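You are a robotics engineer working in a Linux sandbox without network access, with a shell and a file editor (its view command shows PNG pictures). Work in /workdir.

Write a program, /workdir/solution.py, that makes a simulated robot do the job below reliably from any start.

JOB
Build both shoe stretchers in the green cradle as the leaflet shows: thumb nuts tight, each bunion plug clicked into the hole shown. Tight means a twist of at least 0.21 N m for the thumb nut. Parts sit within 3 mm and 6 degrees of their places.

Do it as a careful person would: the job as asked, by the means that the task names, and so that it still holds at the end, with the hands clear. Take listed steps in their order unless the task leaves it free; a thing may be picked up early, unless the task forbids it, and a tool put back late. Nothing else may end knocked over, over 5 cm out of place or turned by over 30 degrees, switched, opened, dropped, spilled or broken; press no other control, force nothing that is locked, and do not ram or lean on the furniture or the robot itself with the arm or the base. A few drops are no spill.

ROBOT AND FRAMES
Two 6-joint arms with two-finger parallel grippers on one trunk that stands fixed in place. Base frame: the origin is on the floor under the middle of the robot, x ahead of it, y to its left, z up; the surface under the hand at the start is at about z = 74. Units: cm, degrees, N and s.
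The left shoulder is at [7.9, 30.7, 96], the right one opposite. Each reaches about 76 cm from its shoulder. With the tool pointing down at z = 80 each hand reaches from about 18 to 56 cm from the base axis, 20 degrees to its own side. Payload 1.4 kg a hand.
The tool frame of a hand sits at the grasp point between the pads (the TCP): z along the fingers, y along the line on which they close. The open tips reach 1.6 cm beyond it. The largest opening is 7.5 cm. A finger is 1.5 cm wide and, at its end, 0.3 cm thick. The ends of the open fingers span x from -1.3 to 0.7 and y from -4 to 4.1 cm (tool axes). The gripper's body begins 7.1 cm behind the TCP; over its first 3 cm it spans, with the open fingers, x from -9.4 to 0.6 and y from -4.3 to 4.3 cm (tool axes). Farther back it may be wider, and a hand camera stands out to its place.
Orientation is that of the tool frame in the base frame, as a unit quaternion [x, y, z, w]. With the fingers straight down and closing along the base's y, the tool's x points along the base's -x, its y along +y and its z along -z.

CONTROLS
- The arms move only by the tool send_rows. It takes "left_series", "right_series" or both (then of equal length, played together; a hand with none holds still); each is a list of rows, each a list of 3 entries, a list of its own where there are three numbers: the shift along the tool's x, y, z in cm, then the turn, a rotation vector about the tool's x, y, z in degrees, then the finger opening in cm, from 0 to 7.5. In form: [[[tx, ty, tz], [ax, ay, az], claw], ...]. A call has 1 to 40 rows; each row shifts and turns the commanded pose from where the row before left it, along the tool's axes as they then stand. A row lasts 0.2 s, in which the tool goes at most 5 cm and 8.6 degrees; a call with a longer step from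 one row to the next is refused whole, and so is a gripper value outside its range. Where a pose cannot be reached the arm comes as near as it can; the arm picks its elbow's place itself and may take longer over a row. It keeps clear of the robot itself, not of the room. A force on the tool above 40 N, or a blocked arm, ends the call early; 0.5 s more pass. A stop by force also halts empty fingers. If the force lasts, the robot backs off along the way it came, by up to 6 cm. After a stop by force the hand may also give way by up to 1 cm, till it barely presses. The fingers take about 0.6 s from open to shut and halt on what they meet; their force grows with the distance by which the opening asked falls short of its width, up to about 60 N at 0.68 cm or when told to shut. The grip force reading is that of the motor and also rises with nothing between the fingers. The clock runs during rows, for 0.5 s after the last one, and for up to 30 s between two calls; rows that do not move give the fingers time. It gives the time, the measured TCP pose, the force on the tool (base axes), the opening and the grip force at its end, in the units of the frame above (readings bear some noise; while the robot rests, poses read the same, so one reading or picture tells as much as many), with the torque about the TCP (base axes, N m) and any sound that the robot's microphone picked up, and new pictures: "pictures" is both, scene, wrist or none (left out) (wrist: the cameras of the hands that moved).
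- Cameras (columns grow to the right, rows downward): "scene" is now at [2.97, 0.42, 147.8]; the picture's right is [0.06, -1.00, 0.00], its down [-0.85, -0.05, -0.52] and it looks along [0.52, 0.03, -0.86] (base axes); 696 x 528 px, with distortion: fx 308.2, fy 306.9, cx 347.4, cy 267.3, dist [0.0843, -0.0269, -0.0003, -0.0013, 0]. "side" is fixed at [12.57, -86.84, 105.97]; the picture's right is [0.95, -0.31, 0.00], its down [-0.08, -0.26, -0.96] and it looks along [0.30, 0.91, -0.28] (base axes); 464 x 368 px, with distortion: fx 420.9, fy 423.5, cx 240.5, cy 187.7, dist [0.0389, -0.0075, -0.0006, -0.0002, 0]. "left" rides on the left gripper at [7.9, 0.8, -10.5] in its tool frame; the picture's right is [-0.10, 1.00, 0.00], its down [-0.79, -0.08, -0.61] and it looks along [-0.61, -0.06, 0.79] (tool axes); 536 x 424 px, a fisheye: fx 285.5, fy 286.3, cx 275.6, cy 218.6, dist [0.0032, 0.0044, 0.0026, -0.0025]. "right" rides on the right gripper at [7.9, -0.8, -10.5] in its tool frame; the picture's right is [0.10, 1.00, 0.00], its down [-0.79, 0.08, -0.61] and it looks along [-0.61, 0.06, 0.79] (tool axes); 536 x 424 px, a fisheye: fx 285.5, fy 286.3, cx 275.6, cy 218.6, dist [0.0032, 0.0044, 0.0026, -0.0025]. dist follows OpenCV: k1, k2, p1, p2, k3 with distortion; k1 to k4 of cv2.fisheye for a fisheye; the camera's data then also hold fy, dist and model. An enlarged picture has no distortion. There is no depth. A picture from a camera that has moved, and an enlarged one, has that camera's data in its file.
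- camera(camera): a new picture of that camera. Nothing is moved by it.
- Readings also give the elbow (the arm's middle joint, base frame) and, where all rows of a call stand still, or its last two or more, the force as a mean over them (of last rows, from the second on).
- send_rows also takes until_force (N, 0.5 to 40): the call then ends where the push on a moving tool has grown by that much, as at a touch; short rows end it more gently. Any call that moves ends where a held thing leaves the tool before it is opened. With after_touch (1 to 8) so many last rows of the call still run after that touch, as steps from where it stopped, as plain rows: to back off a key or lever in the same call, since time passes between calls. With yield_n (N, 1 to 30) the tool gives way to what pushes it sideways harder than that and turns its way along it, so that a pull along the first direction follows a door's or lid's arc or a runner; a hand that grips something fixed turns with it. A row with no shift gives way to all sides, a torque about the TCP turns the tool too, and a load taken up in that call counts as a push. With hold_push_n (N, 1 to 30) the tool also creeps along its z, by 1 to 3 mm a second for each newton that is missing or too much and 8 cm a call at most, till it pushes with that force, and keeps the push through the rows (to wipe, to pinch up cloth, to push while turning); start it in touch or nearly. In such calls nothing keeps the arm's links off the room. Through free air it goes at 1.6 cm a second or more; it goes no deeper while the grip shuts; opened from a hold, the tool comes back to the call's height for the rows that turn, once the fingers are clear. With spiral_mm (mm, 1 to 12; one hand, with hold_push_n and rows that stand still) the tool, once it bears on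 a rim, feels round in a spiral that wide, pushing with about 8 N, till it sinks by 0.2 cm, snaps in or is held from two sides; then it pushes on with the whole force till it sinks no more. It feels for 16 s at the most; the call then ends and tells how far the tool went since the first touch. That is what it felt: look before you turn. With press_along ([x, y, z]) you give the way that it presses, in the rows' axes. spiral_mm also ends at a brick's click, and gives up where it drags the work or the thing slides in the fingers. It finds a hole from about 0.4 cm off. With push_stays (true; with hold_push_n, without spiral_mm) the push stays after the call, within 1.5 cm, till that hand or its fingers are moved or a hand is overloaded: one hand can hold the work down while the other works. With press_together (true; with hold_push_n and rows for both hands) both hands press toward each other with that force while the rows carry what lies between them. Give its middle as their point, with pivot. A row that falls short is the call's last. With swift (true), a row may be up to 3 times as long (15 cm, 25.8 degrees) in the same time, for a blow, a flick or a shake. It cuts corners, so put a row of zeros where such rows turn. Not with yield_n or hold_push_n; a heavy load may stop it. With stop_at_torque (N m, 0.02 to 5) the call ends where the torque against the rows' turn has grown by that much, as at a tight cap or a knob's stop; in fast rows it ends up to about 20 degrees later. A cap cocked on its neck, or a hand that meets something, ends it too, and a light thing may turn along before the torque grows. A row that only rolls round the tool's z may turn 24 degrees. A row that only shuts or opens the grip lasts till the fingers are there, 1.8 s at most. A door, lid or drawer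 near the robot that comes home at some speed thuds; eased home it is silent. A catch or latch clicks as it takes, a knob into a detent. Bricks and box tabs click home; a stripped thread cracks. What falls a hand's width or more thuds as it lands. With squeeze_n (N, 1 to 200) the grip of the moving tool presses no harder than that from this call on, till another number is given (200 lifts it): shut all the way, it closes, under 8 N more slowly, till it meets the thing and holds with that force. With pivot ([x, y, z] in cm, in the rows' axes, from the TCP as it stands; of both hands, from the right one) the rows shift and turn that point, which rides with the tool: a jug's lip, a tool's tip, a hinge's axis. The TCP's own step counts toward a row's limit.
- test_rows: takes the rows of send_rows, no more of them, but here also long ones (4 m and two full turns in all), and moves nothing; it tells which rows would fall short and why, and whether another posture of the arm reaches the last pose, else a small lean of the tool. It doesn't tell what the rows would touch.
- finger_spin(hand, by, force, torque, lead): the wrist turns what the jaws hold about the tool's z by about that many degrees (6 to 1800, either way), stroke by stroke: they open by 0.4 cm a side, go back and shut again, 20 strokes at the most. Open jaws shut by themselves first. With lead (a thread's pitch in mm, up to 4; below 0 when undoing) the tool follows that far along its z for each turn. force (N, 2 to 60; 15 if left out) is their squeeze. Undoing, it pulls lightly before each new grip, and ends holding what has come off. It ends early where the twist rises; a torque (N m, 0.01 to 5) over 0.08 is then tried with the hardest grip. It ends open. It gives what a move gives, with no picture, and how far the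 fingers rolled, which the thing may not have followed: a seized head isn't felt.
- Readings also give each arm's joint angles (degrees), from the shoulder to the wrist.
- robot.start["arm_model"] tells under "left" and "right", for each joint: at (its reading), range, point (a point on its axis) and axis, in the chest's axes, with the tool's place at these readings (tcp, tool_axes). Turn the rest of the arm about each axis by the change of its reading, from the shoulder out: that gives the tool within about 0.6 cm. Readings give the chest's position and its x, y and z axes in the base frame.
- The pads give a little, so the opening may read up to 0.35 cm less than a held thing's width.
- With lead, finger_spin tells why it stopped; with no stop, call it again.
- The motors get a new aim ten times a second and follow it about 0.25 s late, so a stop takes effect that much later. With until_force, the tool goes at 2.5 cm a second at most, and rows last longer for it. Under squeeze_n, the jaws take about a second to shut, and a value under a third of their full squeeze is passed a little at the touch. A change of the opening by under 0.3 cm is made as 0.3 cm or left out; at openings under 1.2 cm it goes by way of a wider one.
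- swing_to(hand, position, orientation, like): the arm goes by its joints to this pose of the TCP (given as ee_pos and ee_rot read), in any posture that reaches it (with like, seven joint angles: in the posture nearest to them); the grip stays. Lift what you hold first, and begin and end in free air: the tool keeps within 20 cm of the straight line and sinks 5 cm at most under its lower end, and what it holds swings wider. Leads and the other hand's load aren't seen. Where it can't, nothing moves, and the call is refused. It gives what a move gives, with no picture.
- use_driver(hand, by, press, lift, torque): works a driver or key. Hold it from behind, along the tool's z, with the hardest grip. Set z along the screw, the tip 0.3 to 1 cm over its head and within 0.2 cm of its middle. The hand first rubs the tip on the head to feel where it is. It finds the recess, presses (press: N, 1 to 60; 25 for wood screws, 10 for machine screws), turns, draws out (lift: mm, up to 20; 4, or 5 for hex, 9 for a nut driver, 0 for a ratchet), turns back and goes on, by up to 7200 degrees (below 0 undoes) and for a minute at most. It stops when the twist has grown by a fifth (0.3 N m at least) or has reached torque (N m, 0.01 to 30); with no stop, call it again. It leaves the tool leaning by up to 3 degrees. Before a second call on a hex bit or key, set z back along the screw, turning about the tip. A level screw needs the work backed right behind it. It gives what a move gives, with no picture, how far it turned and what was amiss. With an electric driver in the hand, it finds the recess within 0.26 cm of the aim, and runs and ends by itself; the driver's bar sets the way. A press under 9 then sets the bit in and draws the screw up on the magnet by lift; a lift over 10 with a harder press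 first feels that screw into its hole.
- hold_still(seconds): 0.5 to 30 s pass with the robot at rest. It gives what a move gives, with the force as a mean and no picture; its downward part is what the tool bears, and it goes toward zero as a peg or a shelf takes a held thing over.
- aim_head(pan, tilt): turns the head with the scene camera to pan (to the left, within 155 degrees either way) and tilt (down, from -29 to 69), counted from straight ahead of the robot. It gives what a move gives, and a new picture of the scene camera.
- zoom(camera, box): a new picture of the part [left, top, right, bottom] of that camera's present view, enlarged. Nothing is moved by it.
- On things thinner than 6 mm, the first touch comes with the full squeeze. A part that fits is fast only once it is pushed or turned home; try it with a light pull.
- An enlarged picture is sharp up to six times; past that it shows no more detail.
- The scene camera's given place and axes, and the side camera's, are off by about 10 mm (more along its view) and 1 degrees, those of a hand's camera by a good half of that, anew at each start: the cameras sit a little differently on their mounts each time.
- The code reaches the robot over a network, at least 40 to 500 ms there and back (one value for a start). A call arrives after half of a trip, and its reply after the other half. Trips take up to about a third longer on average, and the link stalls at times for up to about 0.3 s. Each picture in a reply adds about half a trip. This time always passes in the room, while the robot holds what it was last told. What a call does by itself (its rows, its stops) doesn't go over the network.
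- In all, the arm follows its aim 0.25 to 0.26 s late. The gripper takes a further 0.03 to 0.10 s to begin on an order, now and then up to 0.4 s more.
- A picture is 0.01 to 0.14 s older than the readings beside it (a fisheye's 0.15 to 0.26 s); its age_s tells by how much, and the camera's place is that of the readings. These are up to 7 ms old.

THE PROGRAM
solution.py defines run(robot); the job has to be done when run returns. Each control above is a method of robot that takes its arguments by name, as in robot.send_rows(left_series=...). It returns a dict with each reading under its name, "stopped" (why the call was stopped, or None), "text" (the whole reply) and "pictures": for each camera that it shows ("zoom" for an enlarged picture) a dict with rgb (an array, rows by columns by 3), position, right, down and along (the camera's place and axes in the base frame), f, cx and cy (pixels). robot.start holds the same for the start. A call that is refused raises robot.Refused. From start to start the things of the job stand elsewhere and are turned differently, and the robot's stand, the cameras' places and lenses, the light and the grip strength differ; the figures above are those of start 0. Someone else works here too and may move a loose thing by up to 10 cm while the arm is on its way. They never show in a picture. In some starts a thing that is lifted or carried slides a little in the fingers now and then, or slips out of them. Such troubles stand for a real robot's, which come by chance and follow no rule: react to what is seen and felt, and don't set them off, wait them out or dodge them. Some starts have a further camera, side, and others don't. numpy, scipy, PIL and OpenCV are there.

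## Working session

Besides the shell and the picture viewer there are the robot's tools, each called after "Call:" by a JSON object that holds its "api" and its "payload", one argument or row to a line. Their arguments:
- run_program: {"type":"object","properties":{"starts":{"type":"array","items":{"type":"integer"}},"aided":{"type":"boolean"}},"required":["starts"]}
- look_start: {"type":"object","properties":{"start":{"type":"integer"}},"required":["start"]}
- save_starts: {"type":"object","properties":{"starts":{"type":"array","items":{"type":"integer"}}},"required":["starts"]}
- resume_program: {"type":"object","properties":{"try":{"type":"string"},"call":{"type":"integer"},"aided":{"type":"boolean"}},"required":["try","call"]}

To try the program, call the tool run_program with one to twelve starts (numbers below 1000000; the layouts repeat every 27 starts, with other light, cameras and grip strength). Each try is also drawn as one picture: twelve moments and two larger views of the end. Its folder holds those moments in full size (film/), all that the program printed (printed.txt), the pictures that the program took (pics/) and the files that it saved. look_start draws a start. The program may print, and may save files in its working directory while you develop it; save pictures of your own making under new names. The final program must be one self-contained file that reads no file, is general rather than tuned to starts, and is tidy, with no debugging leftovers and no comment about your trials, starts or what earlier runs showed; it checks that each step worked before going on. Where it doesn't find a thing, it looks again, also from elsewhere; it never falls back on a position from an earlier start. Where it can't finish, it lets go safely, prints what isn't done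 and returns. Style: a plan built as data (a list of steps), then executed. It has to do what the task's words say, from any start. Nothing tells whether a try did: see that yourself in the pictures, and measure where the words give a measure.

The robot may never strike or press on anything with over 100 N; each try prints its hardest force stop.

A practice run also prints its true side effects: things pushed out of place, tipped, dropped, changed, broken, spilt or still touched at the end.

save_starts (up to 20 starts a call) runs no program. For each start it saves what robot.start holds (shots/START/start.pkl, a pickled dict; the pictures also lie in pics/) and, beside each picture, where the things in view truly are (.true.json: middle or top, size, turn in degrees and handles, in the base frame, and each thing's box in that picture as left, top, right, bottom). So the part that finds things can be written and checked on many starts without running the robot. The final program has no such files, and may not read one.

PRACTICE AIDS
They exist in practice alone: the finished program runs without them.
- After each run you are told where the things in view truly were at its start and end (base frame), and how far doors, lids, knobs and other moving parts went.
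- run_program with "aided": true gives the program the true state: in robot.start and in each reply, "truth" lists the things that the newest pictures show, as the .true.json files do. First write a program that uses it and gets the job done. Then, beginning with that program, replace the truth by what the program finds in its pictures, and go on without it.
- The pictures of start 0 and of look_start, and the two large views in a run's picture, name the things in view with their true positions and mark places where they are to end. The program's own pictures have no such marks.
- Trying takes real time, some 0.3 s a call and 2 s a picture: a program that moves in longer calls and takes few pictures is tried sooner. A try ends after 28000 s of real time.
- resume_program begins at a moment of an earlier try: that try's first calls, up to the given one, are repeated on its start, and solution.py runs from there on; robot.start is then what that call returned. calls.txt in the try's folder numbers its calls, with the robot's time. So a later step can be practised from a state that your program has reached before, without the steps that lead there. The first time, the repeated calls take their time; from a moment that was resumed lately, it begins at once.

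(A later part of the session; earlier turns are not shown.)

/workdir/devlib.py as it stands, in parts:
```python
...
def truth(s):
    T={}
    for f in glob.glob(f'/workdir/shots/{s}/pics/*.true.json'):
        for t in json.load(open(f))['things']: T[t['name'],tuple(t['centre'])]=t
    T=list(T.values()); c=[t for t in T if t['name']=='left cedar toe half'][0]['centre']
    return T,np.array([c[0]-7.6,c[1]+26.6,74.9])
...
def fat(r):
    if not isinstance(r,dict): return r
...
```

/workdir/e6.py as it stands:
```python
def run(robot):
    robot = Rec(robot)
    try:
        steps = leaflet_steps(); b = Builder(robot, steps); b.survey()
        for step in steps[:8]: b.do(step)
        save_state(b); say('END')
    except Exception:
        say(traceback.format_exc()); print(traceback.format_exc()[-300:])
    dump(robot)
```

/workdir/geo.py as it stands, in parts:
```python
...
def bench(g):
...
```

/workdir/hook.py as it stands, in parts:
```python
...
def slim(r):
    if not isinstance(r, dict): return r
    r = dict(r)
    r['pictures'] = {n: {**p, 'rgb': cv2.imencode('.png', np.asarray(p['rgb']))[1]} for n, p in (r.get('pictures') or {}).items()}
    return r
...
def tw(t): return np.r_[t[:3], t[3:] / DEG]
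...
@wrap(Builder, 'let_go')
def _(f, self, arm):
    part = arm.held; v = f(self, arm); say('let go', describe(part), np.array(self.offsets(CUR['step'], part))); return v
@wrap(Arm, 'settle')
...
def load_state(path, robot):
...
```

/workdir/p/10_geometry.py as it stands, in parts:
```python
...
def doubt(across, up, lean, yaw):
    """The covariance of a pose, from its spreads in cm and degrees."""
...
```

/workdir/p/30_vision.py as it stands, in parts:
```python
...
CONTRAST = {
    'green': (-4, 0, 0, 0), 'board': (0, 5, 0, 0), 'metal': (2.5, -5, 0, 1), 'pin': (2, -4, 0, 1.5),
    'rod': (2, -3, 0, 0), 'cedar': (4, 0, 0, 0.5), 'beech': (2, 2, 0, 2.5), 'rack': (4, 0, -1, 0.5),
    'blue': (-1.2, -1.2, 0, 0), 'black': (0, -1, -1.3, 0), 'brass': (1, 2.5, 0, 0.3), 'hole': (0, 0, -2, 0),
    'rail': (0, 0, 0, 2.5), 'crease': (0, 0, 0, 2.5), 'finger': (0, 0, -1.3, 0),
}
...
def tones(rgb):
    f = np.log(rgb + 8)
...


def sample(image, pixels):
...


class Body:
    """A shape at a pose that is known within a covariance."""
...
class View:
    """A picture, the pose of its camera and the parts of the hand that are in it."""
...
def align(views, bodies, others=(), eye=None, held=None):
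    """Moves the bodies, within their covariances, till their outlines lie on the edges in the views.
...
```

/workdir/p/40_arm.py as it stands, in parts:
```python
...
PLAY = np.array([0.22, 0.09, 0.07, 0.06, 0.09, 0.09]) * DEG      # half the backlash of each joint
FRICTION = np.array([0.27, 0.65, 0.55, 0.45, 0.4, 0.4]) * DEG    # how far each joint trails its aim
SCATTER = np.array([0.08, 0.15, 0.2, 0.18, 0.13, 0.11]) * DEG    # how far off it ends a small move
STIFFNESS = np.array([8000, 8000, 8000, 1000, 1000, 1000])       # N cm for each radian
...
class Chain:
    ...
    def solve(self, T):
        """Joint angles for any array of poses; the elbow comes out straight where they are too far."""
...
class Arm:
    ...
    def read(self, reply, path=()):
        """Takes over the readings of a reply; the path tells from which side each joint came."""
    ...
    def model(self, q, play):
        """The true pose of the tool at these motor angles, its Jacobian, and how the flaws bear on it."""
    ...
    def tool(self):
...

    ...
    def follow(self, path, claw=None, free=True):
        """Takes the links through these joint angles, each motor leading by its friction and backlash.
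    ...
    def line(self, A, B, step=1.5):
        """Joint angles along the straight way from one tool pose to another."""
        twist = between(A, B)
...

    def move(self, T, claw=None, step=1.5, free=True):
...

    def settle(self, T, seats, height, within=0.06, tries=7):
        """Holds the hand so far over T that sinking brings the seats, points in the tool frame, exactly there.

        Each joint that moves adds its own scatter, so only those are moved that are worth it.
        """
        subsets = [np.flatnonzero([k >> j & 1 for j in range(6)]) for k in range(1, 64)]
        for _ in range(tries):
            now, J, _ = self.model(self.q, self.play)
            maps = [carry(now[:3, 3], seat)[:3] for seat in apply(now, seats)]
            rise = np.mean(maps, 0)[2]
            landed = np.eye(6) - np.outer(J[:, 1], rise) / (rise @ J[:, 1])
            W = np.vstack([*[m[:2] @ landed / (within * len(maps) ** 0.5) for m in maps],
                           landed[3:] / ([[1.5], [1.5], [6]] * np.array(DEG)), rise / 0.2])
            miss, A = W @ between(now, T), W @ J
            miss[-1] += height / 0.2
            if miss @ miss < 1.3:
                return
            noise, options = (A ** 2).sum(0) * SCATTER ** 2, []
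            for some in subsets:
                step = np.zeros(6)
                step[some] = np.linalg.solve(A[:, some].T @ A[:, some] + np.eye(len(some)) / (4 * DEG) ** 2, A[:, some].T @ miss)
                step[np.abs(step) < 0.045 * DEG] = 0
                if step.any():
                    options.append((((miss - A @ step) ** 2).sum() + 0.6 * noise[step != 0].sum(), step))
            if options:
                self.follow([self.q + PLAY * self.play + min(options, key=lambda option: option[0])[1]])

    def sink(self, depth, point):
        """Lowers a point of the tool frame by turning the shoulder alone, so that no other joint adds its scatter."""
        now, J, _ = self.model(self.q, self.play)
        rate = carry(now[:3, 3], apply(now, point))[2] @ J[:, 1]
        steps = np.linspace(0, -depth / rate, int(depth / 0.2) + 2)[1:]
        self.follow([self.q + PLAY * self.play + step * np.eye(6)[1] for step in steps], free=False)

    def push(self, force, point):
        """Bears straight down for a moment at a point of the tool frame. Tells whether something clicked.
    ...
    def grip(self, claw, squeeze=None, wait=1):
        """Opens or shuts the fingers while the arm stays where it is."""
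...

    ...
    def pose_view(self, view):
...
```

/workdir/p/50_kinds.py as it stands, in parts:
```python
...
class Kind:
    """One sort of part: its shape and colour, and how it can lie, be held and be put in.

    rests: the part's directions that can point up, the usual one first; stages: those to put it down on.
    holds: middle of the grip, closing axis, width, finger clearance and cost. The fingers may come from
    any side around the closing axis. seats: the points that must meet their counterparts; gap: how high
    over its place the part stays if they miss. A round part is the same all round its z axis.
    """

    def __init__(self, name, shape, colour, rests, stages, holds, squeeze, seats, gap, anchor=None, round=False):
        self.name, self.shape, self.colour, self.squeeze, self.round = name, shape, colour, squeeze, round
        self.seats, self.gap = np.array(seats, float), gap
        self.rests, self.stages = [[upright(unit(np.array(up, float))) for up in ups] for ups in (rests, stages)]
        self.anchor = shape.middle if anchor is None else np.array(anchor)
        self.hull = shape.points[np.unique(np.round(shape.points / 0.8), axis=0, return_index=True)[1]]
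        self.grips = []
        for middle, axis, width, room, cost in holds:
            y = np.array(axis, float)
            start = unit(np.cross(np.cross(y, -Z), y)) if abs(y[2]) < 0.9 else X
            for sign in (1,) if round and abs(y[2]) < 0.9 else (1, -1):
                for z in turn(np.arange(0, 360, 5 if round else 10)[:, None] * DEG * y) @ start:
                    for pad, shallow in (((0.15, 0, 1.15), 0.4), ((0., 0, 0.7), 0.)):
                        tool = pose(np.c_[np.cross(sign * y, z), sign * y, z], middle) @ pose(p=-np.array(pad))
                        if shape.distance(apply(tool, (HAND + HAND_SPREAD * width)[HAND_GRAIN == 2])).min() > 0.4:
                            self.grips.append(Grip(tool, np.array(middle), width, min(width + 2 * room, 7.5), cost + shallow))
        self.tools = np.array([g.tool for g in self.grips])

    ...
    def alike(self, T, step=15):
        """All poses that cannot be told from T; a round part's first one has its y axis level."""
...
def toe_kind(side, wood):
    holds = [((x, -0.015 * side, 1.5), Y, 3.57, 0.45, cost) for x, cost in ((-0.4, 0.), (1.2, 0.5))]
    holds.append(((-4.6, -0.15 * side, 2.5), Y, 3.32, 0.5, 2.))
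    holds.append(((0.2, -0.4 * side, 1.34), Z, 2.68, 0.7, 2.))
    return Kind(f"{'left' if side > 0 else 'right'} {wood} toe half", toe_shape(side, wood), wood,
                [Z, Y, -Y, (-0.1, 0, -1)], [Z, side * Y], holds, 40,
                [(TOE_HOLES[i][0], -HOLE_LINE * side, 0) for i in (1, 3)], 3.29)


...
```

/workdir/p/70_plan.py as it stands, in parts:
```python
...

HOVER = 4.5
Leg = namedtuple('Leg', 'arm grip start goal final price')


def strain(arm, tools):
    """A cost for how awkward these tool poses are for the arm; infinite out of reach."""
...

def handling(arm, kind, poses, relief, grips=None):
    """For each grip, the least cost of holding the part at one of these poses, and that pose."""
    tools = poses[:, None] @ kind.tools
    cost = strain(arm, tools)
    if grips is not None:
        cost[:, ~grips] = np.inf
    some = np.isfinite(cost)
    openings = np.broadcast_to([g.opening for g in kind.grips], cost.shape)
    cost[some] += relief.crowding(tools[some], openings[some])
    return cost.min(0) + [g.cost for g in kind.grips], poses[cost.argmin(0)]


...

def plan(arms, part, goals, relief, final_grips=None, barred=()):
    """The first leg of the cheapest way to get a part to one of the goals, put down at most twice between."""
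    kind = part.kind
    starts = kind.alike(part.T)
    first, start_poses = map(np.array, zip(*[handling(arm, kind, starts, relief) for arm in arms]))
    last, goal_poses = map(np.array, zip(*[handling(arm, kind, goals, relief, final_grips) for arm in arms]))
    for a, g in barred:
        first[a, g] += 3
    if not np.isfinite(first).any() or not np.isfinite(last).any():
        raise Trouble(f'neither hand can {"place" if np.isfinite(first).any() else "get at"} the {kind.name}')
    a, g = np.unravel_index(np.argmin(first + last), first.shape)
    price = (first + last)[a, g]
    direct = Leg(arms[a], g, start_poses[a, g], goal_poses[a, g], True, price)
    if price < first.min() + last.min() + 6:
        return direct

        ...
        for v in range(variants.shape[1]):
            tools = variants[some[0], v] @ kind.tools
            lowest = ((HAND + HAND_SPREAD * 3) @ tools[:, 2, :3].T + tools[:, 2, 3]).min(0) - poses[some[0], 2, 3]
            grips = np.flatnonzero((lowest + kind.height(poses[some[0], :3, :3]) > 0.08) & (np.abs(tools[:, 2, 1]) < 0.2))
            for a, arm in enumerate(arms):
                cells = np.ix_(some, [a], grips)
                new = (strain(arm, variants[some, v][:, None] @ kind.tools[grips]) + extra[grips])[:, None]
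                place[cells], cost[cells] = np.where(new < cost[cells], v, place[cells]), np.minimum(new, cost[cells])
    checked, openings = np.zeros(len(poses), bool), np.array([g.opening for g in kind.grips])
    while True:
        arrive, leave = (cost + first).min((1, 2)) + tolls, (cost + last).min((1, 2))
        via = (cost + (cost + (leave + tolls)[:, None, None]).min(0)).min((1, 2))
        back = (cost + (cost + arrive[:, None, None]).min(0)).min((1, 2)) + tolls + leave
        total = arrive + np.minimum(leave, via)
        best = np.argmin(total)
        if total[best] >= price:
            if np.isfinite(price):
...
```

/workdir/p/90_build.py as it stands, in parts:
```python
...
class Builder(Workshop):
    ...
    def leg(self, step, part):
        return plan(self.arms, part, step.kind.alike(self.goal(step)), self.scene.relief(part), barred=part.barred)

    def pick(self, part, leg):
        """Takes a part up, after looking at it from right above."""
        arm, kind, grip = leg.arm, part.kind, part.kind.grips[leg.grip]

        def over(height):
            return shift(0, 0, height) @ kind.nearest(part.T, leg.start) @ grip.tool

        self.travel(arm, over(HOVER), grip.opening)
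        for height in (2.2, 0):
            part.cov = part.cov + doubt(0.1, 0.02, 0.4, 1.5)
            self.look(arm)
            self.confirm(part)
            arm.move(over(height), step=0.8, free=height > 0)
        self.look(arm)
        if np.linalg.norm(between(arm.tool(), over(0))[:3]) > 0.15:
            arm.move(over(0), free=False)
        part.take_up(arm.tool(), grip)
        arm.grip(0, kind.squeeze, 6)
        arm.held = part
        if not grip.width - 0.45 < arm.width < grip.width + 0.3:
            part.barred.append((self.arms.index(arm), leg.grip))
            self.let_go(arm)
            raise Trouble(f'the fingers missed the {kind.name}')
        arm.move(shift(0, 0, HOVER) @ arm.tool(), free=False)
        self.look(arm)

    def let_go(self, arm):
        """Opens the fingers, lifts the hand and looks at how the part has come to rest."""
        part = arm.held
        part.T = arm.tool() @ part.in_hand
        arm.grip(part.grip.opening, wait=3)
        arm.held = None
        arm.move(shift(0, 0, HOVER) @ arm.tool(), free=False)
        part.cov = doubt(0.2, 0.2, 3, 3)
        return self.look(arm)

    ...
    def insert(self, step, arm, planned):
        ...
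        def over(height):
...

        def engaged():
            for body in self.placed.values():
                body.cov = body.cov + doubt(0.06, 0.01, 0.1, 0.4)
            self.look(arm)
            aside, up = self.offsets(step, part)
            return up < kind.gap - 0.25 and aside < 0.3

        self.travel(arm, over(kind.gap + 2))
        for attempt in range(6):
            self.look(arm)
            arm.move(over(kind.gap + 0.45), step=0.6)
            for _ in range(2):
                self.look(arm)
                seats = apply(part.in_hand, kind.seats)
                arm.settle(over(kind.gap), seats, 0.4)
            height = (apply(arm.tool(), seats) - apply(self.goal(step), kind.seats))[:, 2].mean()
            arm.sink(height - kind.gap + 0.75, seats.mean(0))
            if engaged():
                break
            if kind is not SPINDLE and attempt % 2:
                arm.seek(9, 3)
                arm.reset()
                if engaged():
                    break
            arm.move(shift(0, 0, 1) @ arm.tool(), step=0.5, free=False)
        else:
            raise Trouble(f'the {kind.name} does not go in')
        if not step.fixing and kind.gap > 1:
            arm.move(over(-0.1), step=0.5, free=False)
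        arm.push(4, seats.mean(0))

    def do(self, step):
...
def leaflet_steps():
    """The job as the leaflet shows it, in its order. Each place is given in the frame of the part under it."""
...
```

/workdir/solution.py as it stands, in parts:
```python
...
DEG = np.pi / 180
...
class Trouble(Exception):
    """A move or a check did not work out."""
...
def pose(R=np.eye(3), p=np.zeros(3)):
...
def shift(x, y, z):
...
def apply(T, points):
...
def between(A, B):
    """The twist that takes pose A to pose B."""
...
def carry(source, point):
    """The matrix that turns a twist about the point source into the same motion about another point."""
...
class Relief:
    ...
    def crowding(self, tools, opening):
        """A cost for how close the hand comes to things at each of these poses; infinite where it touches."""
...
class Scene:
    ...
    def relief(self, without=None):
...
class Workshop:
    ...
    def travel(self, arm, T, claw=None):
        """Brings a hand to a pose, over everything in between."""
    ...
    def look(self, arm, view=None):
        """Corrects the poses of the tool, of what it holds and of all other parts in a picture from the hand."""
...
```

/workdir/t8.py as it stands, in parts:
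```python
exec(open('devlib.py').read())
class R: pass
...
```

```bash
cd /workdir && python3 - <<'EOF'
s=open('p/40_arm.py').read()
a=s.index("    def settle("); b=s.index("    def sink(")
s=s[:a]+'''    def settle(self, T, seats, height):
        """Holds the hand so far over T that sinking brings the seats, points in the tool frame, exactly there.

        Each joint that moves adds its own scatter, so only those are moved that are worth it. The joints
        of the wrist stick on small steps, so they take a run-up, from the side that lifts the seats.
        """
        subsets = [np.flatnonzero([k >> j & 1 for j in range(6)]) for k in range(1, 64)]
        for tried in range(10):
            now, J, _ = self.model(self.q, self.play)
            maps = [carry(now[:3, 3], seat)[:3] for seat in apply(now, seats)]
            rise = np.mean(maps, 0)[2]
            landed = np.eye(6) - np.outer(J[:, 1], rise) / (rise @ J[:, 1])
            W = np.vstack([*[m[:2] @ landed / (0.055 * len(maps) ** 0.5) for m in maps],
                           landed[3:] / ([[1.6], [1.6], [6]] * np.array(DEG)), rise / 0.4])
            miss, A = W @ between(now, T), W @ J
            miss[-1] += height / 0.4
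            if miss @ miss < 1.2 + 0.15 * tried:
                return
            noise, options = (A ** 2).sum(0) * SCATTER ** 2, []
            for some in subsets:
                step = np.zeros(6)
                step[some] = np.linalg.solve(A[:, some].T @ A[:, some] + np.eye(len(some)) / (4 * DEG) ** 2, A[:, some].T @ miss)
                step[np.abs(step) < 0.045 * DEG] = 0
                if step.any():
                    options.append((((miss - A @ step) ** 2).sum() + 0.6 * noise[step != 0].sum(), step))
            if options:
                step = min(options, key=lambda option: option[0])[1]
                goal = self.q + PLAY * self.play + step
                run_up = np.where((step != 0) & (np.arange(6) > 2), np.sign(rise @ J) * 2.2 * DEG, 0)
                self.follow([goal + run_up] * 2 * int(run_up.any()) + [goal])

'''+s[b:]
s=s.replace("SCATTER = np.array([0.08, 0.15, 0.2, 0.18, 0.13, 0.11]) * DEG  ","SCATTER = np.array([0.1, 0.3, 0.3, 0.17, 0.13, 0.12]) * DEG    ")
open('p/40_arm.py','w').write(s)

s=open('p/50_kinds.py').read()
s=s.replace("""    over its place the part stays if they miss. A round part is the same all round its z axis.
""","""    over its place the part stays if they miss; slide: how high over it the hand may leave it to slide home.
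    A round part is the same all round its z axis.
""")
s=s.replace("seats, gap, anchor=None, round=False):","seats, gap, anchor=None, round=False, slide=0.):")
s=s.replace("self.seats, self.gap = np.array(seats, float), gap","self.seats, self.gap, self.slide = np.array(seats, float), gap, slide")
s=s.replace("for i in (1, 3)], 3.29)","for i in (1, 3)], 3.29, slide=0.6)")
open('p/50_kinds.py','w').write(s)

s=open('p/70_plan.py').read()
s=s.replace('''def handling(arm, kind, poses, relief, grips=None):
    """For each grip, the least cost of holding the part at one of these poses, and that pose."""
    tools = poses[:, None] @ kind.tools
    cost = strain(arm, tools)
    if grips is not None:
        cost[:, ~grips] = np.inf
    some = np.isfinite(cost)
    openings = np.broadcast_to([g.opening for g in kind.grips], cost.shape)
    cost[some] += relief.crowding(tools[some], openings[some])
''','''def handling(arm, kind, poses, relief, openings):
    """For each grip, the least cost of holding the part at one of these poses, and that pose."""
    tools = poses[:, None] @ kind.tools
    cost = strain(arm, tools)
    some = np.isfinite(cost)
    cost[some] += relief.crowding(tools[some], np.broadcast_to(openings, cost.shape)[some])
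''')
s=s.replace("def plan(arms, part, goals, relief, final_grips=None, barred=()):","def plan(arms, part, goals, relief):")
s=s.replace('''    starts = kind.alike(part.T)
    first, start_poses = map(np.array, zip(*[handling(arm, kind, starts, relief) for arm in arms]))
    last, goal_poses = map(np.array, zip(*[handling(arm, kind, goals, relief, final_grips) for arm in arms]))
    for a, g in barred:
''','''    widths, openings = np.array([(g.width, g.opening) for g in kind.grips]).T
    first, start_poses = map(np.array, zip(*[handling(arm, kind, kind.alike(part.T), relief, openings) for arm in arms]))
    last, goal_poses = map(np.array, zip(*[handling(arm, kind, goals, relief, widths + RELEASE) for arm in arms]))
    for a, g in part.barred:
''')
s=s.replace("checked, openings = np.zeros(len(poses), bool), np.array([g.opening for g in kind.grips])","checked = np.zeros(len(poses), bool)")
s=s.replace("HOVER = 4.5\n","HOVER = 4.5\nRELEASE = 0.55          # how much wider than a part the fingers open at its place\n")
open('p/70_plan.py','w').write(s)

s=open('p/90_build.py').read()
s=s.replace("return plan(self.arms, part, step.kind.alike(self.goal(step)), self.scene.relief(part), barred=part.barred)",
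 "return plan(self.arms, part, step.kind.alike(shift(0, 0, step.kind.slide) @ self.goal(step)), self.scene.relief(part))")
s=s.replace('''    def let_go(self, arm):''','''    def let_go(self, arm, opening=None):''').replace("arm.grip(part.grip.opening, wait=3)","arm.grip(opening or part.grip.opening, wait=3)")
a=s.index("        self.travel(arm, over(kind.gap + 2))"); b=s.index("    def do(")
s=s[:a]+'''        self.travel(arm, over(kind.gap + 2))
        for attempt in range(8):
            self.look(arm)
            arm.move(over(kind.gap + 0.7), step=0.4)
            for _ in range(2):
                self.look(arm)
                seats = apply(part.in_hand, kind.seats)
                arm.settle(over(kind.gap), seats, 0.45)
            height = (apply(arm.tool(), seats) - apply(self.goal(step), kind.seats))[:, 2].mean()
            arm.sink(height - kind.gap + 1.1, seats.mean(0))
            if engaged():
                break
            arm.move(shift(0, 0, 1.6) @ arm.tool(), step=0.5, free=False)
        else:
            raise Trouble(f'the {kind.name} does not go in')
        if not step.fixing and kind.gap > 1:
            lowest = [up for up in (0, 0.3) if np.isfinite(self.scene.relief(part).crowding(over(up)[None], part.grip.width + RELEASE))]
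            arm.move(over(min(lowest, default=kind.slide)), step=0.5, free=False)
        else:
            arm.push(4, seats.mean(0))

'''+s[b:]
s=s.replace("        self.let_go(arm)\n        part.seated,","        self.let_go(arm, part.grip.width + RELEASE)\n        part.seated,")
open('p/90_build.py','w').write(s)
s=open('hook.py').read()
s=s.replace("def _(f, self, arm):\n    part = arm.held; v = f(self, arm);","def _(f, self, arm, *a):\n    part = arm.held; v = f(self, arm, *a);")
open('hook.py','w').write(s)
EOF
cat > mk <<'EOF'
#!/bin/bash
cd /workdir; cat p/[0-9]*.py hook.py $1 > solution.py && python3 -m pyflakes solution.py 2>/dev/null | grep -v -E "redefinition|imported but" | head; python3 -c "compile(open('solution.py').read(),'s','exec')"
EOF
chmod +x mk; ./mk e6.py
```

```text
(no output)
```

Call:
{"api": "run_program", "payload": {
  "starts": [0,3]
}}

```text
start 0: the program ran to its end; ended at 488 s after 323 calls; force stops 0; side effects: none; picture: runs/019_start0/film.png
truly, at the start (base frame, cm): stretcher spindle middle [50.0, 23.0, 78.1], turned 0.0 degrees; left beech toe half middle [58.1, 38.9, 76.7], turned 0.0 degrees; right beech toe half middle [58.1, 31.2, 76.7], turned 0.0 degrees; beech heel block middle [37.1, 31.6, 76.3], turned 113.0 degrees; stretcher spindle middle [50.0, -14.0, 78.1], turned 0.0 degrees; left cedar toe half middle [58.1, -22.1, 76.7], turned 0.0 degrees; right cedar toe half middle [58.1, -29.8, 76.7], turned 0.0 degrees; cedar heel block middle [44.9, -28.2, 76.3], turned 180.0 degrees; thumb nut middle [57.6, 47.8, 75.8], turned -92.0 degrees; thumb nut middle [31.5, -32.1, 75.0], turned -165.0 degrees; small bunion plug middle [70.6, 27.5, 75.1], turned -8.0 degrees; small bunion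 plug middle [37.9, 46.9, 75.7], turned -17.0 degrees; small bunion plug middle [46.7, -40.8, 74.8], turned -131.0 degrees; small bunion plug middle [35.6, -41.0, 74.8], turned -109.0 degrees; large bunion plug middle [41.3, 41.4, 76.0], turned -60.0 degrees; large bunion plug middle [37.2, -34.3, 76.0], turned 93.0 degrees
truly, at the end (base frame, cm): stretcher spindle middle [48.9, 10.8, 79.5], turned 0.0 degrees; left beech toe half middle [59.0, 13.4, 78.7], turned 0.0 degrees; right beech toe half middle [59.0, 8.1, 78.7], turned 0.0 degrees; beech heel block middle [41.1, 10.7, 79.9], turned 0.0 degrees; stretcher spindle middle [49.0, -1.7, 79.5], turned 0.0 degrees; left cedar toe half middle [59.1, 0.8, 78.7], turned 0.0 degrees; right cedar toe half middle [59.1, -4.3, 78.7], turned 0.0 degrees; cedar heel block middle [41.1, -1.8, 79.9], turned -1.0 degrees; thumb nut middle [57.6, 47.8, 75.8], turned -92.0 degrees; thumb nut middle [31.5, -32.1, 75.0], turned -165.0 degrees; small bunion plug middle [70.6, 27.5, 75.1], turned -8.0 degrees; small bunion plug middle [37.9, 46.9, 75.7], turned -17.0 degrees; small bunion plug middle [46.7, -40.8, 74.8], turned -131.0 degrees; small bunion plug middle [35.6, -41.0, 74.8], turned -109.0 degrees; large bunion plug middle [41.3, 41.4, 76.0], turned -60.0 degrees; large bunion plug middle [37.2, -34.3, 76.0], turned 93.0 degrees

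start 3: the program ran to its end; ended at 611 s after 421 calls; force stops 0; side effects: none; picture: runs/019_start3/film.png
truly, at the start (base frame, cm): stretcher spindle middle [40.0, 28.0, 78.1], turned 0.0 degrees; left beech toe half middle [48.1, 43.9, 76.7], turned 0.0 degrees; right beech toe half middle [48.1, 36.2, 76.7], turned 0.0 degrees; beech heel block middle [34.3, 42.0, 76.3], turned 134.0 degrees; stretcher spindle middle [40.0, -9.0, 78.1], turned 0.0 degrees; left cedar toe half middle [48.1, -17.1, 76.7], turned 0.0 degrees; right cedar toe half middle [48.1, -24.8, 76.7], turned 0.0 degrees; cedar heel block middle [32.9, -24.3, 76.3], turned 163.0 degrees; thumb nut middle [33.5, 52.9, 75.8], turned 130.0 degrees; thumb nut middle [23.7, -32.1, 75.8], turned -88.0 degrees; small bunion plug middle [50.8, 53.1, 75.7], turned -51.0 degrees; small bunion plug middle [23.1, 40.4, 75.7], turned -104.0 degrees; small bunion plug middle [23.9, -28.3, 75.7], turned 9.0 degrees; small bunion plug middle [53.4, -30.5, 75.7], turned -100.0 degrees; large bunion plug middle [24.2, 34.8, 76.0], turned 27.0 degrees; large bunion plug middle [27.7, -34.2, 76.0], turned 3.0 degrees
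truly, at the end (base frame, cm): stretcher spindle middle [39.0, 15.7, 79.5], turned 0.0 degrees; left beech toe half middle [49.1, 18.3, 78.7], turned 1.0 degrees; right beech toe half middle [49.1, 13.2, 78.7], turned 1.0 degrees; beech heel block middle [31.3, 15.7, 79.9], turned -1.0 degrees; stretcher spindle middle [39.0, 3.2, 79.5], turned 0.0 degrees; left cedar toe half middle [49.1, 5.8, 78.7], turned 0.0 degrees; right cedar toe half middle [49.0, 0.7, 78.7], turned 0.0 degrees; cedar heel block middle [31.2, 3.2, 79.9], turned -1.0 degrees; thumb nut middle [33.5, 52.9, 75.8], turned 130.0 degrees; thumb nut middle [23.7, -32.1, 75.8], turned -88.0 degrees; small bunion plug middle [50.9, 53.2, 75.7], turned 39.0 degrees; small bunion plug middle [23.3, 40.4, 75.7], turned -14.0 degrees; small bunion plug middle [23.9, -28.2, 75.7], turned 99.0 degrees; small bunion plug middle [53.3, -30.5, 75.7], turned 170.0 degrees; large bunion plug middle [24.2, 34.8, 76.0], turned 27.0 degrees; large bunion plug middle [27.7, -34.2, 76.0], turned 3.0 degrees
```

```bash
cd /workdir; for s in 0 3; do grep -hE "settle|SINK|SEEK|=====|let go|stopped|TEXT|Trouble|SEARCH" runs/019_start$s/dev.txt | cut -c1-120 | awk '/settle/{printf "s%s ", $3; next} {print}' ; done; ls runs/019_start0/st runs/019_start3/st
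```

```text
[20] ===== beech spindle clock 49.1
s7 s10 [54]   SINK 1.66 -> None [-0.27  0.12 -0.91  0.44  0.91 -0.19] [-1.1, -0.5, 1.2]
s10 s7 [78]   SINK 1.32 -> None [-0.15  0.03 -0.66  0.48  0.56 -0.06] [-1.5, 0.5, 0.3]
[83] let go spindle        [-1.57  6.25  4.58] tilt   0.2 yaw    0.1 m 0.54 n 277 [0.09 0.05]
[83] ===== cedar spindle clock 146.9
s10 s10 [119]   SINK 1.5 -> None [-0.23 -0.09 -0.74 -0.17  0.87  0.14] [-4.0, -2.6, 0.5]
[124] let go spindle        [-1.54 -6.28  4.56] tilt   0.0 yaw    0.4 m 0.52 n 380 [0.13 0.03]
[124] ===== left beech toe half clock 151.5
s8 s6 [154]   SINK 1.48 -> None [-0.2   0.09 -0.96  0.18  0.96  0.06] [-1.4, 1.3, 1.0]
[159] let go left beech toe [8.51 8.85 3.81] tilt   0.3 yaw   -0.3 m 0.83 n 281 [0.07 0.08]
[159] ===== right beech toe half clock 255.1
s3 s0 [177]   SINK 1.41 -> None [-0.24 -0.04 -0.41  0.21  0.89 -0.12] [0.9, 0.0, 4.3]
s10 s1 [195]   SINK 1.23 -> None [-0.01  0.01 -0.87  0.19  0.38  0.09] [-4.0, 2.1, 0.6]
[200] let go right beech to [8.43 3.6  3.84] tilt   0.4 yaw   -0.1 m 0.84 n 250 [0.06 0.02]
[200] ===== left cedar toe half clock 305.6
s5 s0 [222]   SINK 1.59 -> None [-0.22 -0.06 -1.1  -0.33  0.78 -0.22] [-6.7, -5.0, 0.6]
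[227] let go left cedar toe [ 8.47 -3.68  3.85] tilt   0.4 yaw    0.0 m 0.78 n 262 [0.09 0.03]
[227] ===== right cedar toe half clock 310.8
s5 s0 [247]   SINK 1.56 -> None [-0.2  -0.03 -0.86 -0.32  0.7   0.07] [0.1, 0.4, 1.6]
[252] let go right cedar to [ 8.51 -8.78  3.82] tilt   0.1 yaw    0.1 m 0.80 n 285 [0.06 0.07]
[252] ===== beech heel block clock 310.8
s3 s0 [271]   SINK 1.56 -> None [ 0.   -0.02 -0.58  0.13  0.39 -0.74] [0.5, 0.0, 5.1]
s4 s4 [286]   SINK 1.65 -> None [ 0.04  0.05 -0.56  0.44  0.41 -0.11] [-2.4, 0.6, 5.6]
s1 s0 [294]   SINK 1.67 -> None [-0.31  0.08 -1.51  0.81  1.6  -0.64] [-3.6, 2.3, -0.1]
[299] let go beech heel blo [-9.36  6.23  4.96] tilt   0.7 yaw    0.2 m 0.81 n 164 [0.1  0.29]
[299] ===== cedar heel block clock 445.1
s2 s0 [318]   SINK 1.4 -> None [-0.13 -0.09 -1.02 -0.52  0.77 -0.26] [3.7, 4.0, 0.7]
[323] let go cedar heel blo [-9.42 -6.25  4.98] tilt   1.3 yaw   -0.2 m 0.76 n 170 [0.09 0.1 ]
[21] ===== beech spindle clock 44.5
s10 s1 [48]   SINK 1.62 -> None [-0.31  0.09 -1.02  0.63  1.4   0.41] [-0.8, 0.4, 2.9]
[53] let go spindle        [-1.55  6.29  4.62] tilt   0.3 yaw    0.2 m 0.55 n 290 [0.12 0.11]
[53] ===== cedar spindle clock 119.5
s6 s0 [76]   SINK 1.66 -> None [-0.24 -0.17 -0.85 -0.81  0.75 -0.25] [-3.4, -4.3, 2.5]
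[81] let go spindle        [-1.61 -6.29  4.53] tilt   0.4 yaw    0.2 m 0.53 n 328 [0.13 0.02]
[81] ===== left beech toe half clock 123.3
s3 s4 [105]   SINK 1.6 -> None [-0.29  0.29 -0.59  0.78  1.37 -0.04] [-4.2, 0.9, 3.6]
s4 s8 [124]   SINK 1.72 -> None [-0.22  0.01 -1.44  0.27  1.31 -0.06] [-1.9, 0.6, 1.2]
[129] let go left beech toe [8.52 8.81 3.81] tilt   0.2 yaw    0.3 m 0.83 n 271 [0.04 0.02]
[129] ===== right beech toe half clock 220.2
s4 s0 [148]   SINK 1.64 -> None [-0.22 -0.02 -1.31  0.11  1.24  0.43] [-0.5, -1.0, 1.3]
[153] let go right beech to [8.51 3.63 3.86] tilt   0.3 yaw    0.6 m 0.82 n 276 [0.07 0.1 ]
[153] ===== left cedar toe half clock 249.5
s9 s4 [183]   SINK 1.36 -> None [-0.05 -0.12 -1.14 -0.44  0.62 -0.29] [-4.9, -4.9, 0.9]
[188] let go left cedar toe [ 8.56 -3.66  3.84] tilt   0.3 yaw    0.1 m 0.79 n 245 [0.06 0.03]
[188] ===== right cedar toe half clock 253.7
s10 s8 [222]   SINK 1.65 -> None [-0.33 -0.24 -0.63 -0.58  1.14  0.07] [-3.8, -1.6, 3.4]
s2 s9 [240]   SINK 1.71 -> None [-0.15 -0.13 -1.53 -1.07  0.89  0.16] [-1.4, -1.1, 1.6]
[245] let go right cedar to [ 8.5  -8.75  3.81] tilt   0.5 yaw    0.0 m 0.84 n 273 [0.06 0.05]
[245] ===== beech heel block clock 253.7
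s2 s6 [269]   SINK 1.5 -> None [ 0.1  -0.1  -0.37  0.27  0.7   0.13] [-2.5, 1.7, 6.9]
s4 s1 [281]   SINK 1.68 -> None [-0.09  0.09 -0.44  0.61  1.36  0.3 ] [-2.1, 1.8, 8.3]
s2 s1 [291]   SINK 1.53 -> None [ 0.04  0.   -0.19  0.77  1.03 -0.11] [-1.7, 1.4, 8.9]
s6 s3 [307]   SINK 1.62 -> None [-0.03 -0.04 -0.25  0.45  1.18  0.2 ] [-0.9, 1.7, 9.5]
s10 s0 [324]   SINK 1.63 -> None [ 0.08  0.02 -0.2   0.49  1.05 -0.34] [-2.6, 1.9, 10.4]
s7 s10 [348]   SINK 1.59 -> None [ 0.   -0.07 -0.11  0.59  1.    0.15] [-3.3, 1.9, 9.4]
s10 s0 [365]   SINK 1.62 -> None [ 0.04 -0.04 -0.13  0.44  1.07 -0.24] [-2.2, 1.0, 9.6]
s4 s10 [386]   SINK 1.48 -> None [ 0.03  0.11 -1.47  1.12  0.78  0.77] [-0.7, -0.7, 2.6]
[391] let go beech heel blo [-9.2   6.19  4.93] tilt   0.9 yaw   -1.3 m 0.81 n 170 [0.09 0.52]
[391] ===== cedar heel block clock 560.5
s6 s1 [416]   SINK 1.7 -> None [-0.19 -0.23 -1.68 -1.5   1.22  0.26] [-3.1, -3.8, -0.3]
[421] let go cedar heel blo [-9.31 -6.17  4.98] tilt   0.8 yaw   -0.4 m 0.77 n 155 [0.04 0.07]
runs/019_start0/st:
124.pkl
159.pkl
20.pkl
200.pkl
227.pkl
252.pkl
299.pkl
323.pkl
83.pkl

runs/019_start3/st:
129.pkl
153.pkl
188.pkl
21.pkl
245.pkl
391.pkl
421.pkl
53.pkl
81.pkl
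```

```bash
cd /workdir && sed -n '/===== beech heel/,/===== cedar heel/p' runs/019_start3/dev.txt | cut -c1-210 | head -40; ls runs/019_start3/v | tr '\n' ' '
```

```text
[245] ===== beech heel block clock 253.7
[245] pick beech heel blo [-6.11 32.42  1.4 ] tilt   0.2 yaw  134.2 m 0.00 n 0 left final price 0.1 lean 0 1 mid [0.8 0.  1.4]
[248]   look l corr [ 0.02 -0.05  0.05  0.08 -0.06 -0.1 ] b 0.80/494 
[250]   look l corr [ 0.01 -0.07  0.02 -0.03 -0.07 -0.06] b 0.74/462 
[252]   look l corr [-0.04  0.05  0.02  0.1  -0.11  0.04] b 0.81/376 
[255]   look l corr [-0.01  0.03  0.04  0.05 -0.01  0.01] b 0.81/419 held m 0.68/170 vs grasp [-0.   -0.04 -0.01  0.05 -0.    0.02]
[255] picked width 5.35 vs plan [ 0.04 -0.04 -0.01  0.05  0.01  0.02]
[257]   look l corr [ 0.01  0.05 -0.11  0.02 -0.08  0.29] b 0.73/878 held m 0.78/173 vs grasp [ 0.04 -0.04 -0.05  0.1   0.07  0.14] miss [-0.14 -0.14  6.09 -0.45  0.39 -0.15]
[259]   look l corr [ 0.03  0.1  -0.01  0.01 -0.05  0.01] b 0.73/850 held m 0.78/172 vs grasp [ 0.04 -0.03 -0.05  0.02  0.13  0.03] miss [ 0.11 -0.11  4.98  0.09 -0.14 -0.01]
[261]   settle 2 moves; seats [ 0.15 -0.11  0.44  0.15 -0.06  0.48] bend 99
[262]   look l corr [ 0.05  0.04  0.02 -0.06 -0.07  0.07] b 0.72/869 held m 0.78/172 vs grasp [ 0.05 -0.03 -0.07  0.03  0.11  0.03] miss [ 0.16 -0.08  4.75  0.63 -1.06  1.63]
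[268]   settle 6 moves; seats [ 0.15 -0.1   0.38  0.15 -0.1   0.41] bend 99
[269]   SINK 1.5 -> None [ 0.1  -0.1  -0.37  0.27  0.7   0.13] [-2.5, 1.7, 6.9]
[270]   look l corr [ 0.04  0.05  0.02  0.06 -0.07  0.05] b 0.73/855 held m 0.77/173 vs grasp [ 0.04 -0.03 -0.05 -0.05  0.11  0.08] miss [ 0.28 -0.15  4.33  0.74 -0.06  0.23]
[272]   look l corr [ 0.07 -0.   -0.01 -0.07 -0.06  0.07] b 0.73/891 held m 0.76/172 vs grasp [ 0.04 -0.03 -0.06  0.09  0.02  0.07] miss [ 0.29 -0.14  5.85  0.59  0.06  0.2 ]
[274]   look l corr [-0.03 -0.   -0.03  0.04  0.02 -0.06] b 0.72/839 held m 0.78/173 vs grasp [ 0.04 -0.03 -0.05 -0.02  0.23  0.04] miss [-0.14  0.22  4.95  0.55  0.21 -0.1 ]
[278]   settle 4 moves; seats [ 0.22 -0.09  0.56  0.22 -0.17  0.6 ] bend 99
[279]   look l corr [ 0.03  0.06 -0.03 -0.02  0.02 -0.14] b 0.72/827 held m 0.80/172 vs grasp [ 0.05 -0.03 -0.06  0.05  0.08  0.08] miss [ 0.25 -0.02  4.83 -0.33 -0.94 -2.28]
[280]   settle 1 moves; seats [ 0.23 -0.11  0.56  0.23 -0.15  0.59] bend 99
[281]   SINK 1.68 -> None [-0.09  0.09 -0.44  0.61  1.36  0.3 ] [-2.1, 1.8, 8.3]
[282]   look l corr [-0.   -0.02  0.06  0.01 -0.08  0.11] b 0.73/842 held m 0.78/173 vs grasp [ 0.04 -0.03 -0.06 -0.02  0.16  0.11] miss [ 0.08 -0.04  4.47  0.42  0.46 -0.77]
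[284]   look l corr [ 0.06  0.05 -0.01 -0.   -0.05  0.14] b 0.73/882 held m 0.78/172 vs grasp [ 0.06 -0.03 -0.07  0.11  0.21  0.06] miss [ 0.08 -0.05  5.99  0.32  0.67 -0.76]
[286]   look l corr [-0.03 -0.08 -0.01 -0.03  0.02 -0.07] b 0.73/844 held m 0.77/173 vs grasp [ 0.05 -0.03 -0.06  0.    0.18  0.08] miss [-0.17  0.05  5.    0.15  0.17 -0.11]
[288]   settle 2 moves; seats [ 0.12 -0.14  0.29  0.12 -0.07  0.31] bend 100
[289]   look l corr [-0.04 -0.03  0.   -0.07  0.01 -0.09] b 0.72/853 held m 0.77/172 vs grasp [ 0.04 -0.03 -0.05 -0.05  0.16  0.01] miss [ 0.08 -0.17  4.56 -0.06 -0.32  1.83]
[290]   settle 1 moves; seats [ 0.18 -0.12  0.41  0.17 -0.04  0.44] bend 100
[291]   SINK 1.53 -> None [ 0.04  0.   -0.19  0.77  1.03 -0.11] [-1.7, 1.4, 8.9]
[292]   look l corr [ 0.03  0.04  0.04 -0.01 -0.03  0.08] b 0.73/849 held m 0.76/172 vs grasp [ 0.04 -0.03 -0.06 -0.01  0.17  0.09] miss [ 0.21 -0.07  4.56  0.89  0.42  1.91]
[294]   look l corr [ 0.06  0.01 -0.03 -0.02 -0.07 -0.05] b 0.73/895 held m 0.81/173 vs grasp [ 0.02 -0.02 -0.09 -0.14 -0.94  0.26] miss [ 0.31 -0.08  6.13  1.07 -0.53  1.92]
[296]   look l corr [ 0.01  0.04 -0.03  0.09 -0.02  0.03] b 0.73/838 held m 0.77/172 vs grasp [ 0.04 -0.03 -0.05 -0.04  0.2   0.08] miss [-0.18  0.    4.73  0.15  1.36  0.12]
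[302]   settle 6 moves; seats [ 0.26 -0.09  0.54  0.25 -0.17  0.54] bend 99
[303]   look l corr [ 0.02  0.06 -0.03  0.03  0.03  0.13] b 0.72/806 held m 0.78/173 vs grasp [ 0.04 -0.03 -0.06  0.01  0.21  0.09] miss [ 0.26 -0.03  4.78 -0.7   0.06 -1.98]
[306]   settle 3 moves; seats [ 0.25 -0.06  0.52  0.25 -0.15  0.52] bend 99
[307]   SINK 1.62 -> None [-0.03 -0.04 -0.25  0.45  1.18  0.2 ] [-0.9, 1.7, 9.5]
[308]   look l corr [ 0.01  0.04  0.06 -0.02 -0.03  0.06] b 0.73/825 held m 0.78/172 vs grasp [ 0.04 -0.03 -0.06 -0.01  0.1   0.05] miss [ 0.21 -0.02  4.61 -0.23  1.11 -2.11]
[310]   look l corr [ 0.03 -0.01 -0.02 -0.05 -0.03 -0.01] b 0.73/879 held m 0.77/172 vs grasp [ 0.04 -0.03 -0.06  0.08  0.12  0.03] miss [ 0.15  0.04  6.15 -0.29  0.98 -2.06]
[312]   look l corr [-0.02 -0.   -0.05  0.07  0.01 -0.03] b 0.72/845 held m 0.78/172 vs grasp [ 0.04 -0.03 -0.06 -0.06  0.21  0.07] miss [-0.25  0.01  4.9   0.3   0.35 -0.21]
[322]   settle 10 moves; seats [ 0.26 -0.15  0.52  0.26 -0.16  0.56] bend 101
[323]   look l corr [ 0.04  0.06 -0.04  0.   -0.04  0.01] b 0.72/836 held m 0.81/172 vs grasp [ 0.06 -0.03 -0.07  0.05  0.37  0.04] miss [ 0.28 -0.09  4.76 -0.53 -0.88 -0.23]
[323]   settle 0 moves; seats [ 0.28 -0.09  0.51  0.28 -0.1   0.55] bend 101
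0009.jpg 0011.jpg 0013.jpg 0016.jpg 0019.jpg 0021.jpg 0024.jpg 0026.jpg 0028.jpg 0031.jpg 0033.jpg 0035.jpg 0046.jpg 0049.jpg 0053.jpg 0056.jpg 0058.jpg 0060.jpg 0064.jpg 0066.jpg 0068.jpg 0075.jpg 0077.jpg 0081.jpg 0084.jpg 0086.jpg 0088.jpg 0092.jpg 0094.jpg 0096.jpg 0100.jpg 0106.jpg 0108.jpg 0110.jpg 0115.jpg 0125.jpg 0129.jpg 0131.jpg 0133.jpg 0135.jpg 0138.jpg 0140.jpg 0142.jpg 0147.jpg 0149.jpg 0153.jpg 0156.jpg 0158.jpg 0160.jpg 0164.jpg 0166.jpg 0168.jpg 0178.jpg 0184.jpg 0188.jpg 0190.jpg 0192.jpg 0194.jpg 0198.jpg 0200.jpg 0202.jpg 0213.jpg 0223.jpg 0225.jpg 0227.jpg 0230.jpg 0241.jpg 0245.jpg 0248.jpg 0250.jpg 0252.jpg 0255.jpg 0257.jpg 0259.jpg 0262.jpg 0270.jpg 0272.jpg 0274.jpg 0279.jpg 0282.jpg 0284.jpg 0286.jpg 0289.jpg 0292.jpg 0294.jpg 0296.jpg 0303.jpg 0308.jpg 0310.jpg 0312.jpg 0323.jpg 0325.jpg 0327.jpg 0329.jpg 0337.jpg 0349.jpg 0351.jpg 0353.jpg 0364.jpg 0366.jpg 0368.jpg 0370.jpg 0375.jpg 0387.jpg 0391.jpg 0394.jpg 0396.jpg 0398.jpg 0402.jpg 0405.jpg 0407.jpg 0414.jpg 0417.jpg 0421.jpg 
```

```bash
cd /workdir && python3 - <<'EOF'
import cv2,numpy as np
ims=[cv2.imread(f'runs/019_start3/v/{n:04d}.jpg') for n in (270,391)]
cv2.imwrite('viz/m.png',np.hstack([i[0:560,100:750] for i in ims]))
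EOF
```

```text
(no output)
```

View /workdir/viz/m.png

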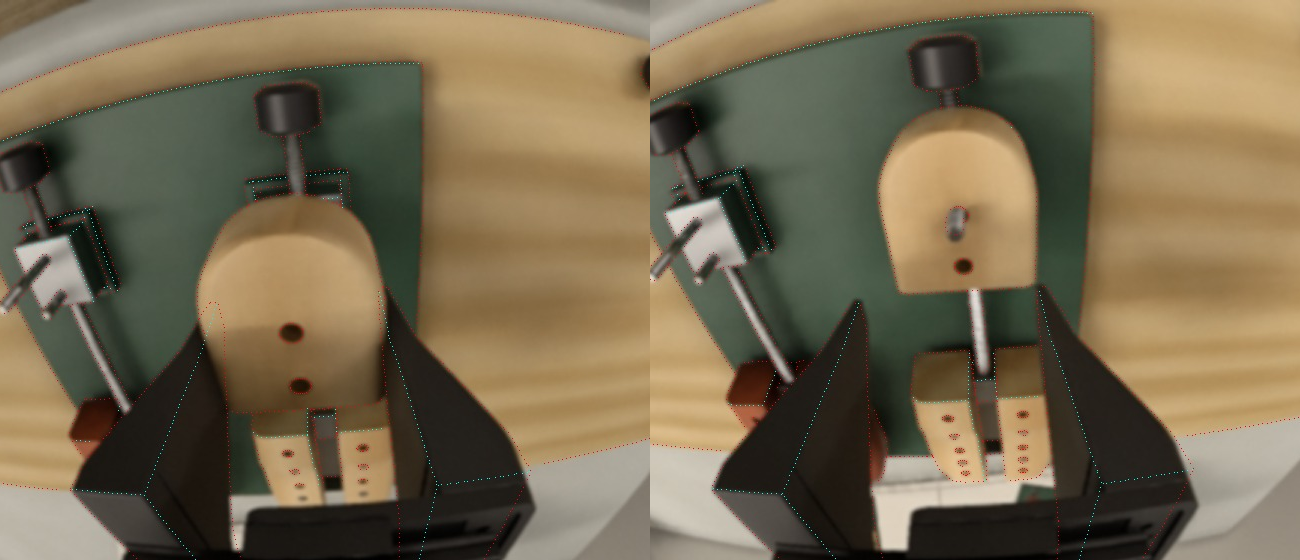

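```bash
cd /workdir && cat >> devlib.py <<'EOF'
def hooked():
    import os; d=os.getcwd(); os.chdir('/tmp'); exec(open('/workdir/hook.py').read(),globals()); os.chdir(d)
class NoRobot: start=None
LOGS={}
def logof(run,start):
    if (run,start) not in LOGS: LOGS[run,start]=pickle.load(open(f'/workdir/runs/{run:03d}_start{start}/log.pkl','rb'))
    return LOGS[run,start][1]
def stateof(run,start,n): return load_state(f'/workdir/runs/{run:03d}_start{start}/st/{n}.pkl',NoRobot())
EOF
cat > t9.py <<'EOF'
exec(open('devlib.py').read()); hooked()
import copy
steps={s.name:s for s in leaflet_steps()}
for start,n,name in ((0,299,'beech heel block'),(0,323,'cedar heel block'),(3,391,'beech heel block'),(3,421,'cedar heel block'),(0,159,'left beech toe half'),(3,129,'left beech toe half'),(0,227,'left cedar toe half'),(3,188,'left cedar toe half')):
  out=[]
  for gamma in (1,1.6,2.2):
    b=stateof(19,start,n); r=fat(logof(19,start)[n-1][2]); side=list(r['pictures'])[0]; arm=b.arms[side=='right']
    pic=r['pictures'][side]
    v=arm.pose_view(View(pic))
    e0=View.edges
    def edges(self,line,reach,gamma=gamma):
        steps = np.arange(-reach - 3, reach + 4)
        rays = line.pixels[:, None] + steps[:, None] * line.normals[:, None]
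        aside = (line.normals[:, ::-1] * [-1, 1])[:, None]
        profile = sum(sample(self.rgb, rays + k * aside) for k in (-1, 0, 1)) / 3
        lin=128*(profile/128)**gamma/gamma
        slope = np.linalg.norm(lin[:, 2:] - lin[:, :-2], axis=2)
        before, here, after = slope[:, 1:-3], slope[:, 2:-2], slope[:, 3:-1]
        F = tones(profile)
        step = (F[:, :-6] + F[:, 1:-5] - F[:, 5:-1] - F[:, 6:]) / 2
        weights = np.array([CONTRAST[m] for m in line.materials])
        suit = (step * weights[:, None, :3]).sum(2) + np.abs(step[..., 2]) * weights[:, 3:]
        raw=np.linalg.norm(profile[:, 2:] - profile[:, :-2], axis=2)[:,2:-2]
        suit = np.where((here > before) & (here >= after), np.clip(suit - 0.1, 0, 1) * raw / (raw + 8), 0)
        offsets = steps[3:-3] + 0.5 * (after - before) / np.maximum(2 * here - before - after, 1e-6)
        best = np.argsort(-suit, 1)[:, :4]
        return np.take_along_axis(offsets, best, 1), np.take_along_axis(suit, best, 1)
    View.edges=edges
    p=b.placed[name]; goal=b.goal(steps[name]); p.T=goal.copy()
    for k in range(3):
        p.cov=doubt(.08,1,.3,1); eye=Body(None,v.T,doubt(.2,.2,.5,.5))
        for q in b.scene.parts:
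            if q is not p: q.cov=None
        align([v],[b.scene.bench,*b.scene.parts],[],eye)
    out.append(f'{tw(between(goal,p.T))[:3]} m{p.match:.2f} b{b.scene.bench.match:.2f} eye {(v.T[:3,3]-arm.pose_view(View(pic)).T[:3,3])[2]:.2f}')
    View.edges=e0
  print(start,name[:12],' | '.join(out))
EOF
python3 t9.py
```

```text
0 beech heel b [-0.09 -0.03  0.29] m0.81 b0.78 eye -0.00 | [-0.06 -0.04  0.23] m0.82 b0.78 eye -0.01 | [-0.03 -0.05  0.17] m0.81 b0.77 eye -0.01
0 cedar heel b [-0.06  0.01  0.12] m0.75 b0.64 eye -0.00 | [-0.06  0.06  0.05] m0.77 b0.64 eye -0.01 | [-0.07  0.1  -0.01] m0.77 b0.63 eye -0.01
3 beech heel b [-0.02  0.09  0.51] m0.81 b0.76 eye -0.00 | [0.02 0.07 0.44] m0.82 b0.75 eye -0.01 | [0.07 0.06 0.37] m0.82 b0.74 eye -0.02
3 cedar heel b [0.05 0.02 0.07] m0.76 b0.69 eye 0.01 | [ 0.05  0.06 -0.01] m0.77 b0.69 eye 0.01 | [ 0.05  0.11 -0.08] m0.79 b0.68 eye 0.00
0 left beech t [-0.06  0.04  0.08] m0.83 b0.70 eye -0.01 | [-0.02  0.03  0.05] m0.83 b0.70 eye -0.02 | [0.01 0.02 0.02] m0.83 b0.69 eye -0.03
3 left beech t [ 0.    0.03 -0.  ] m0.83 b0.74 eye 0.00 | [ 0.02  0.01 -0.04] m0.83 b0.74 eye 0.00 | [ 0.04 -0.01 -0.07] m0.83 b0.73 eye 0.00
0 left cedar t [-0.07 -0.03  0.01] m0.78 b0.28 eye 0.03 | [-0.05 -0.04  0.  ] m0.77 b0.28 eye 0.02 | [-0.03 -0.04 -0.01] m0.77 b0.28 eye 0.03
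3 left cedar t [ 0.05 -0.02  0.02] m0.79 b0.30 eye 0.00 | [ 0.06 -0.02  0.01] m0.79 b0.29 eye 0.01 | [ 0.08 -0.03  0.  ] m0.77 b0.29 eye 0.00
```

```bash
cd /workdir && python3 - <<'EOF'
exec(open('devlib.py').read())
from collections import defaultdict
D=defaultdict(Counter)
for s in range(17):
    T,o=truth(s)
    for t in T: D[t['name']][tuple(t['size'])]+=1
for k,v in D.items(): print(k,v.most_common(6))
print(T[0])
EOF
```

```text
stretcher spindle [((27.0, 5.6, 6.4), 34)]
left beech toe half [((13.3, 3.6, 3.6), 17)]
right beech toe half [((13.3, 3.6, 3.6), 17)]
beech heel block [((6.2, 5.4, 2.8), 17)]
left cedar toe half [((13.3, 3.6, 3.6), 17)]
right cedar toe half [((13.3, 3.6, 3.6), 17)]
cedar heel block [((6.2, 5.4, 2.8), 17)]
thumb nut [((2.8, 2.8, 1.8), 34)]
small bunion plug [((1.6, 1.6, 2.2), 68)]
large bunion plug [((2.3, 2.3, 2.2), 34)]
{'name': 'stretcher spindle', 'centre': [55.0, 38.0, 78.1], 'size': [27.0, 5.6, 6.4], 'yaw': 0.0, 'tilt': 0, 'foot_top_z': [74.9, 81.3], 'box': [391, 123, 442, 264]}
```

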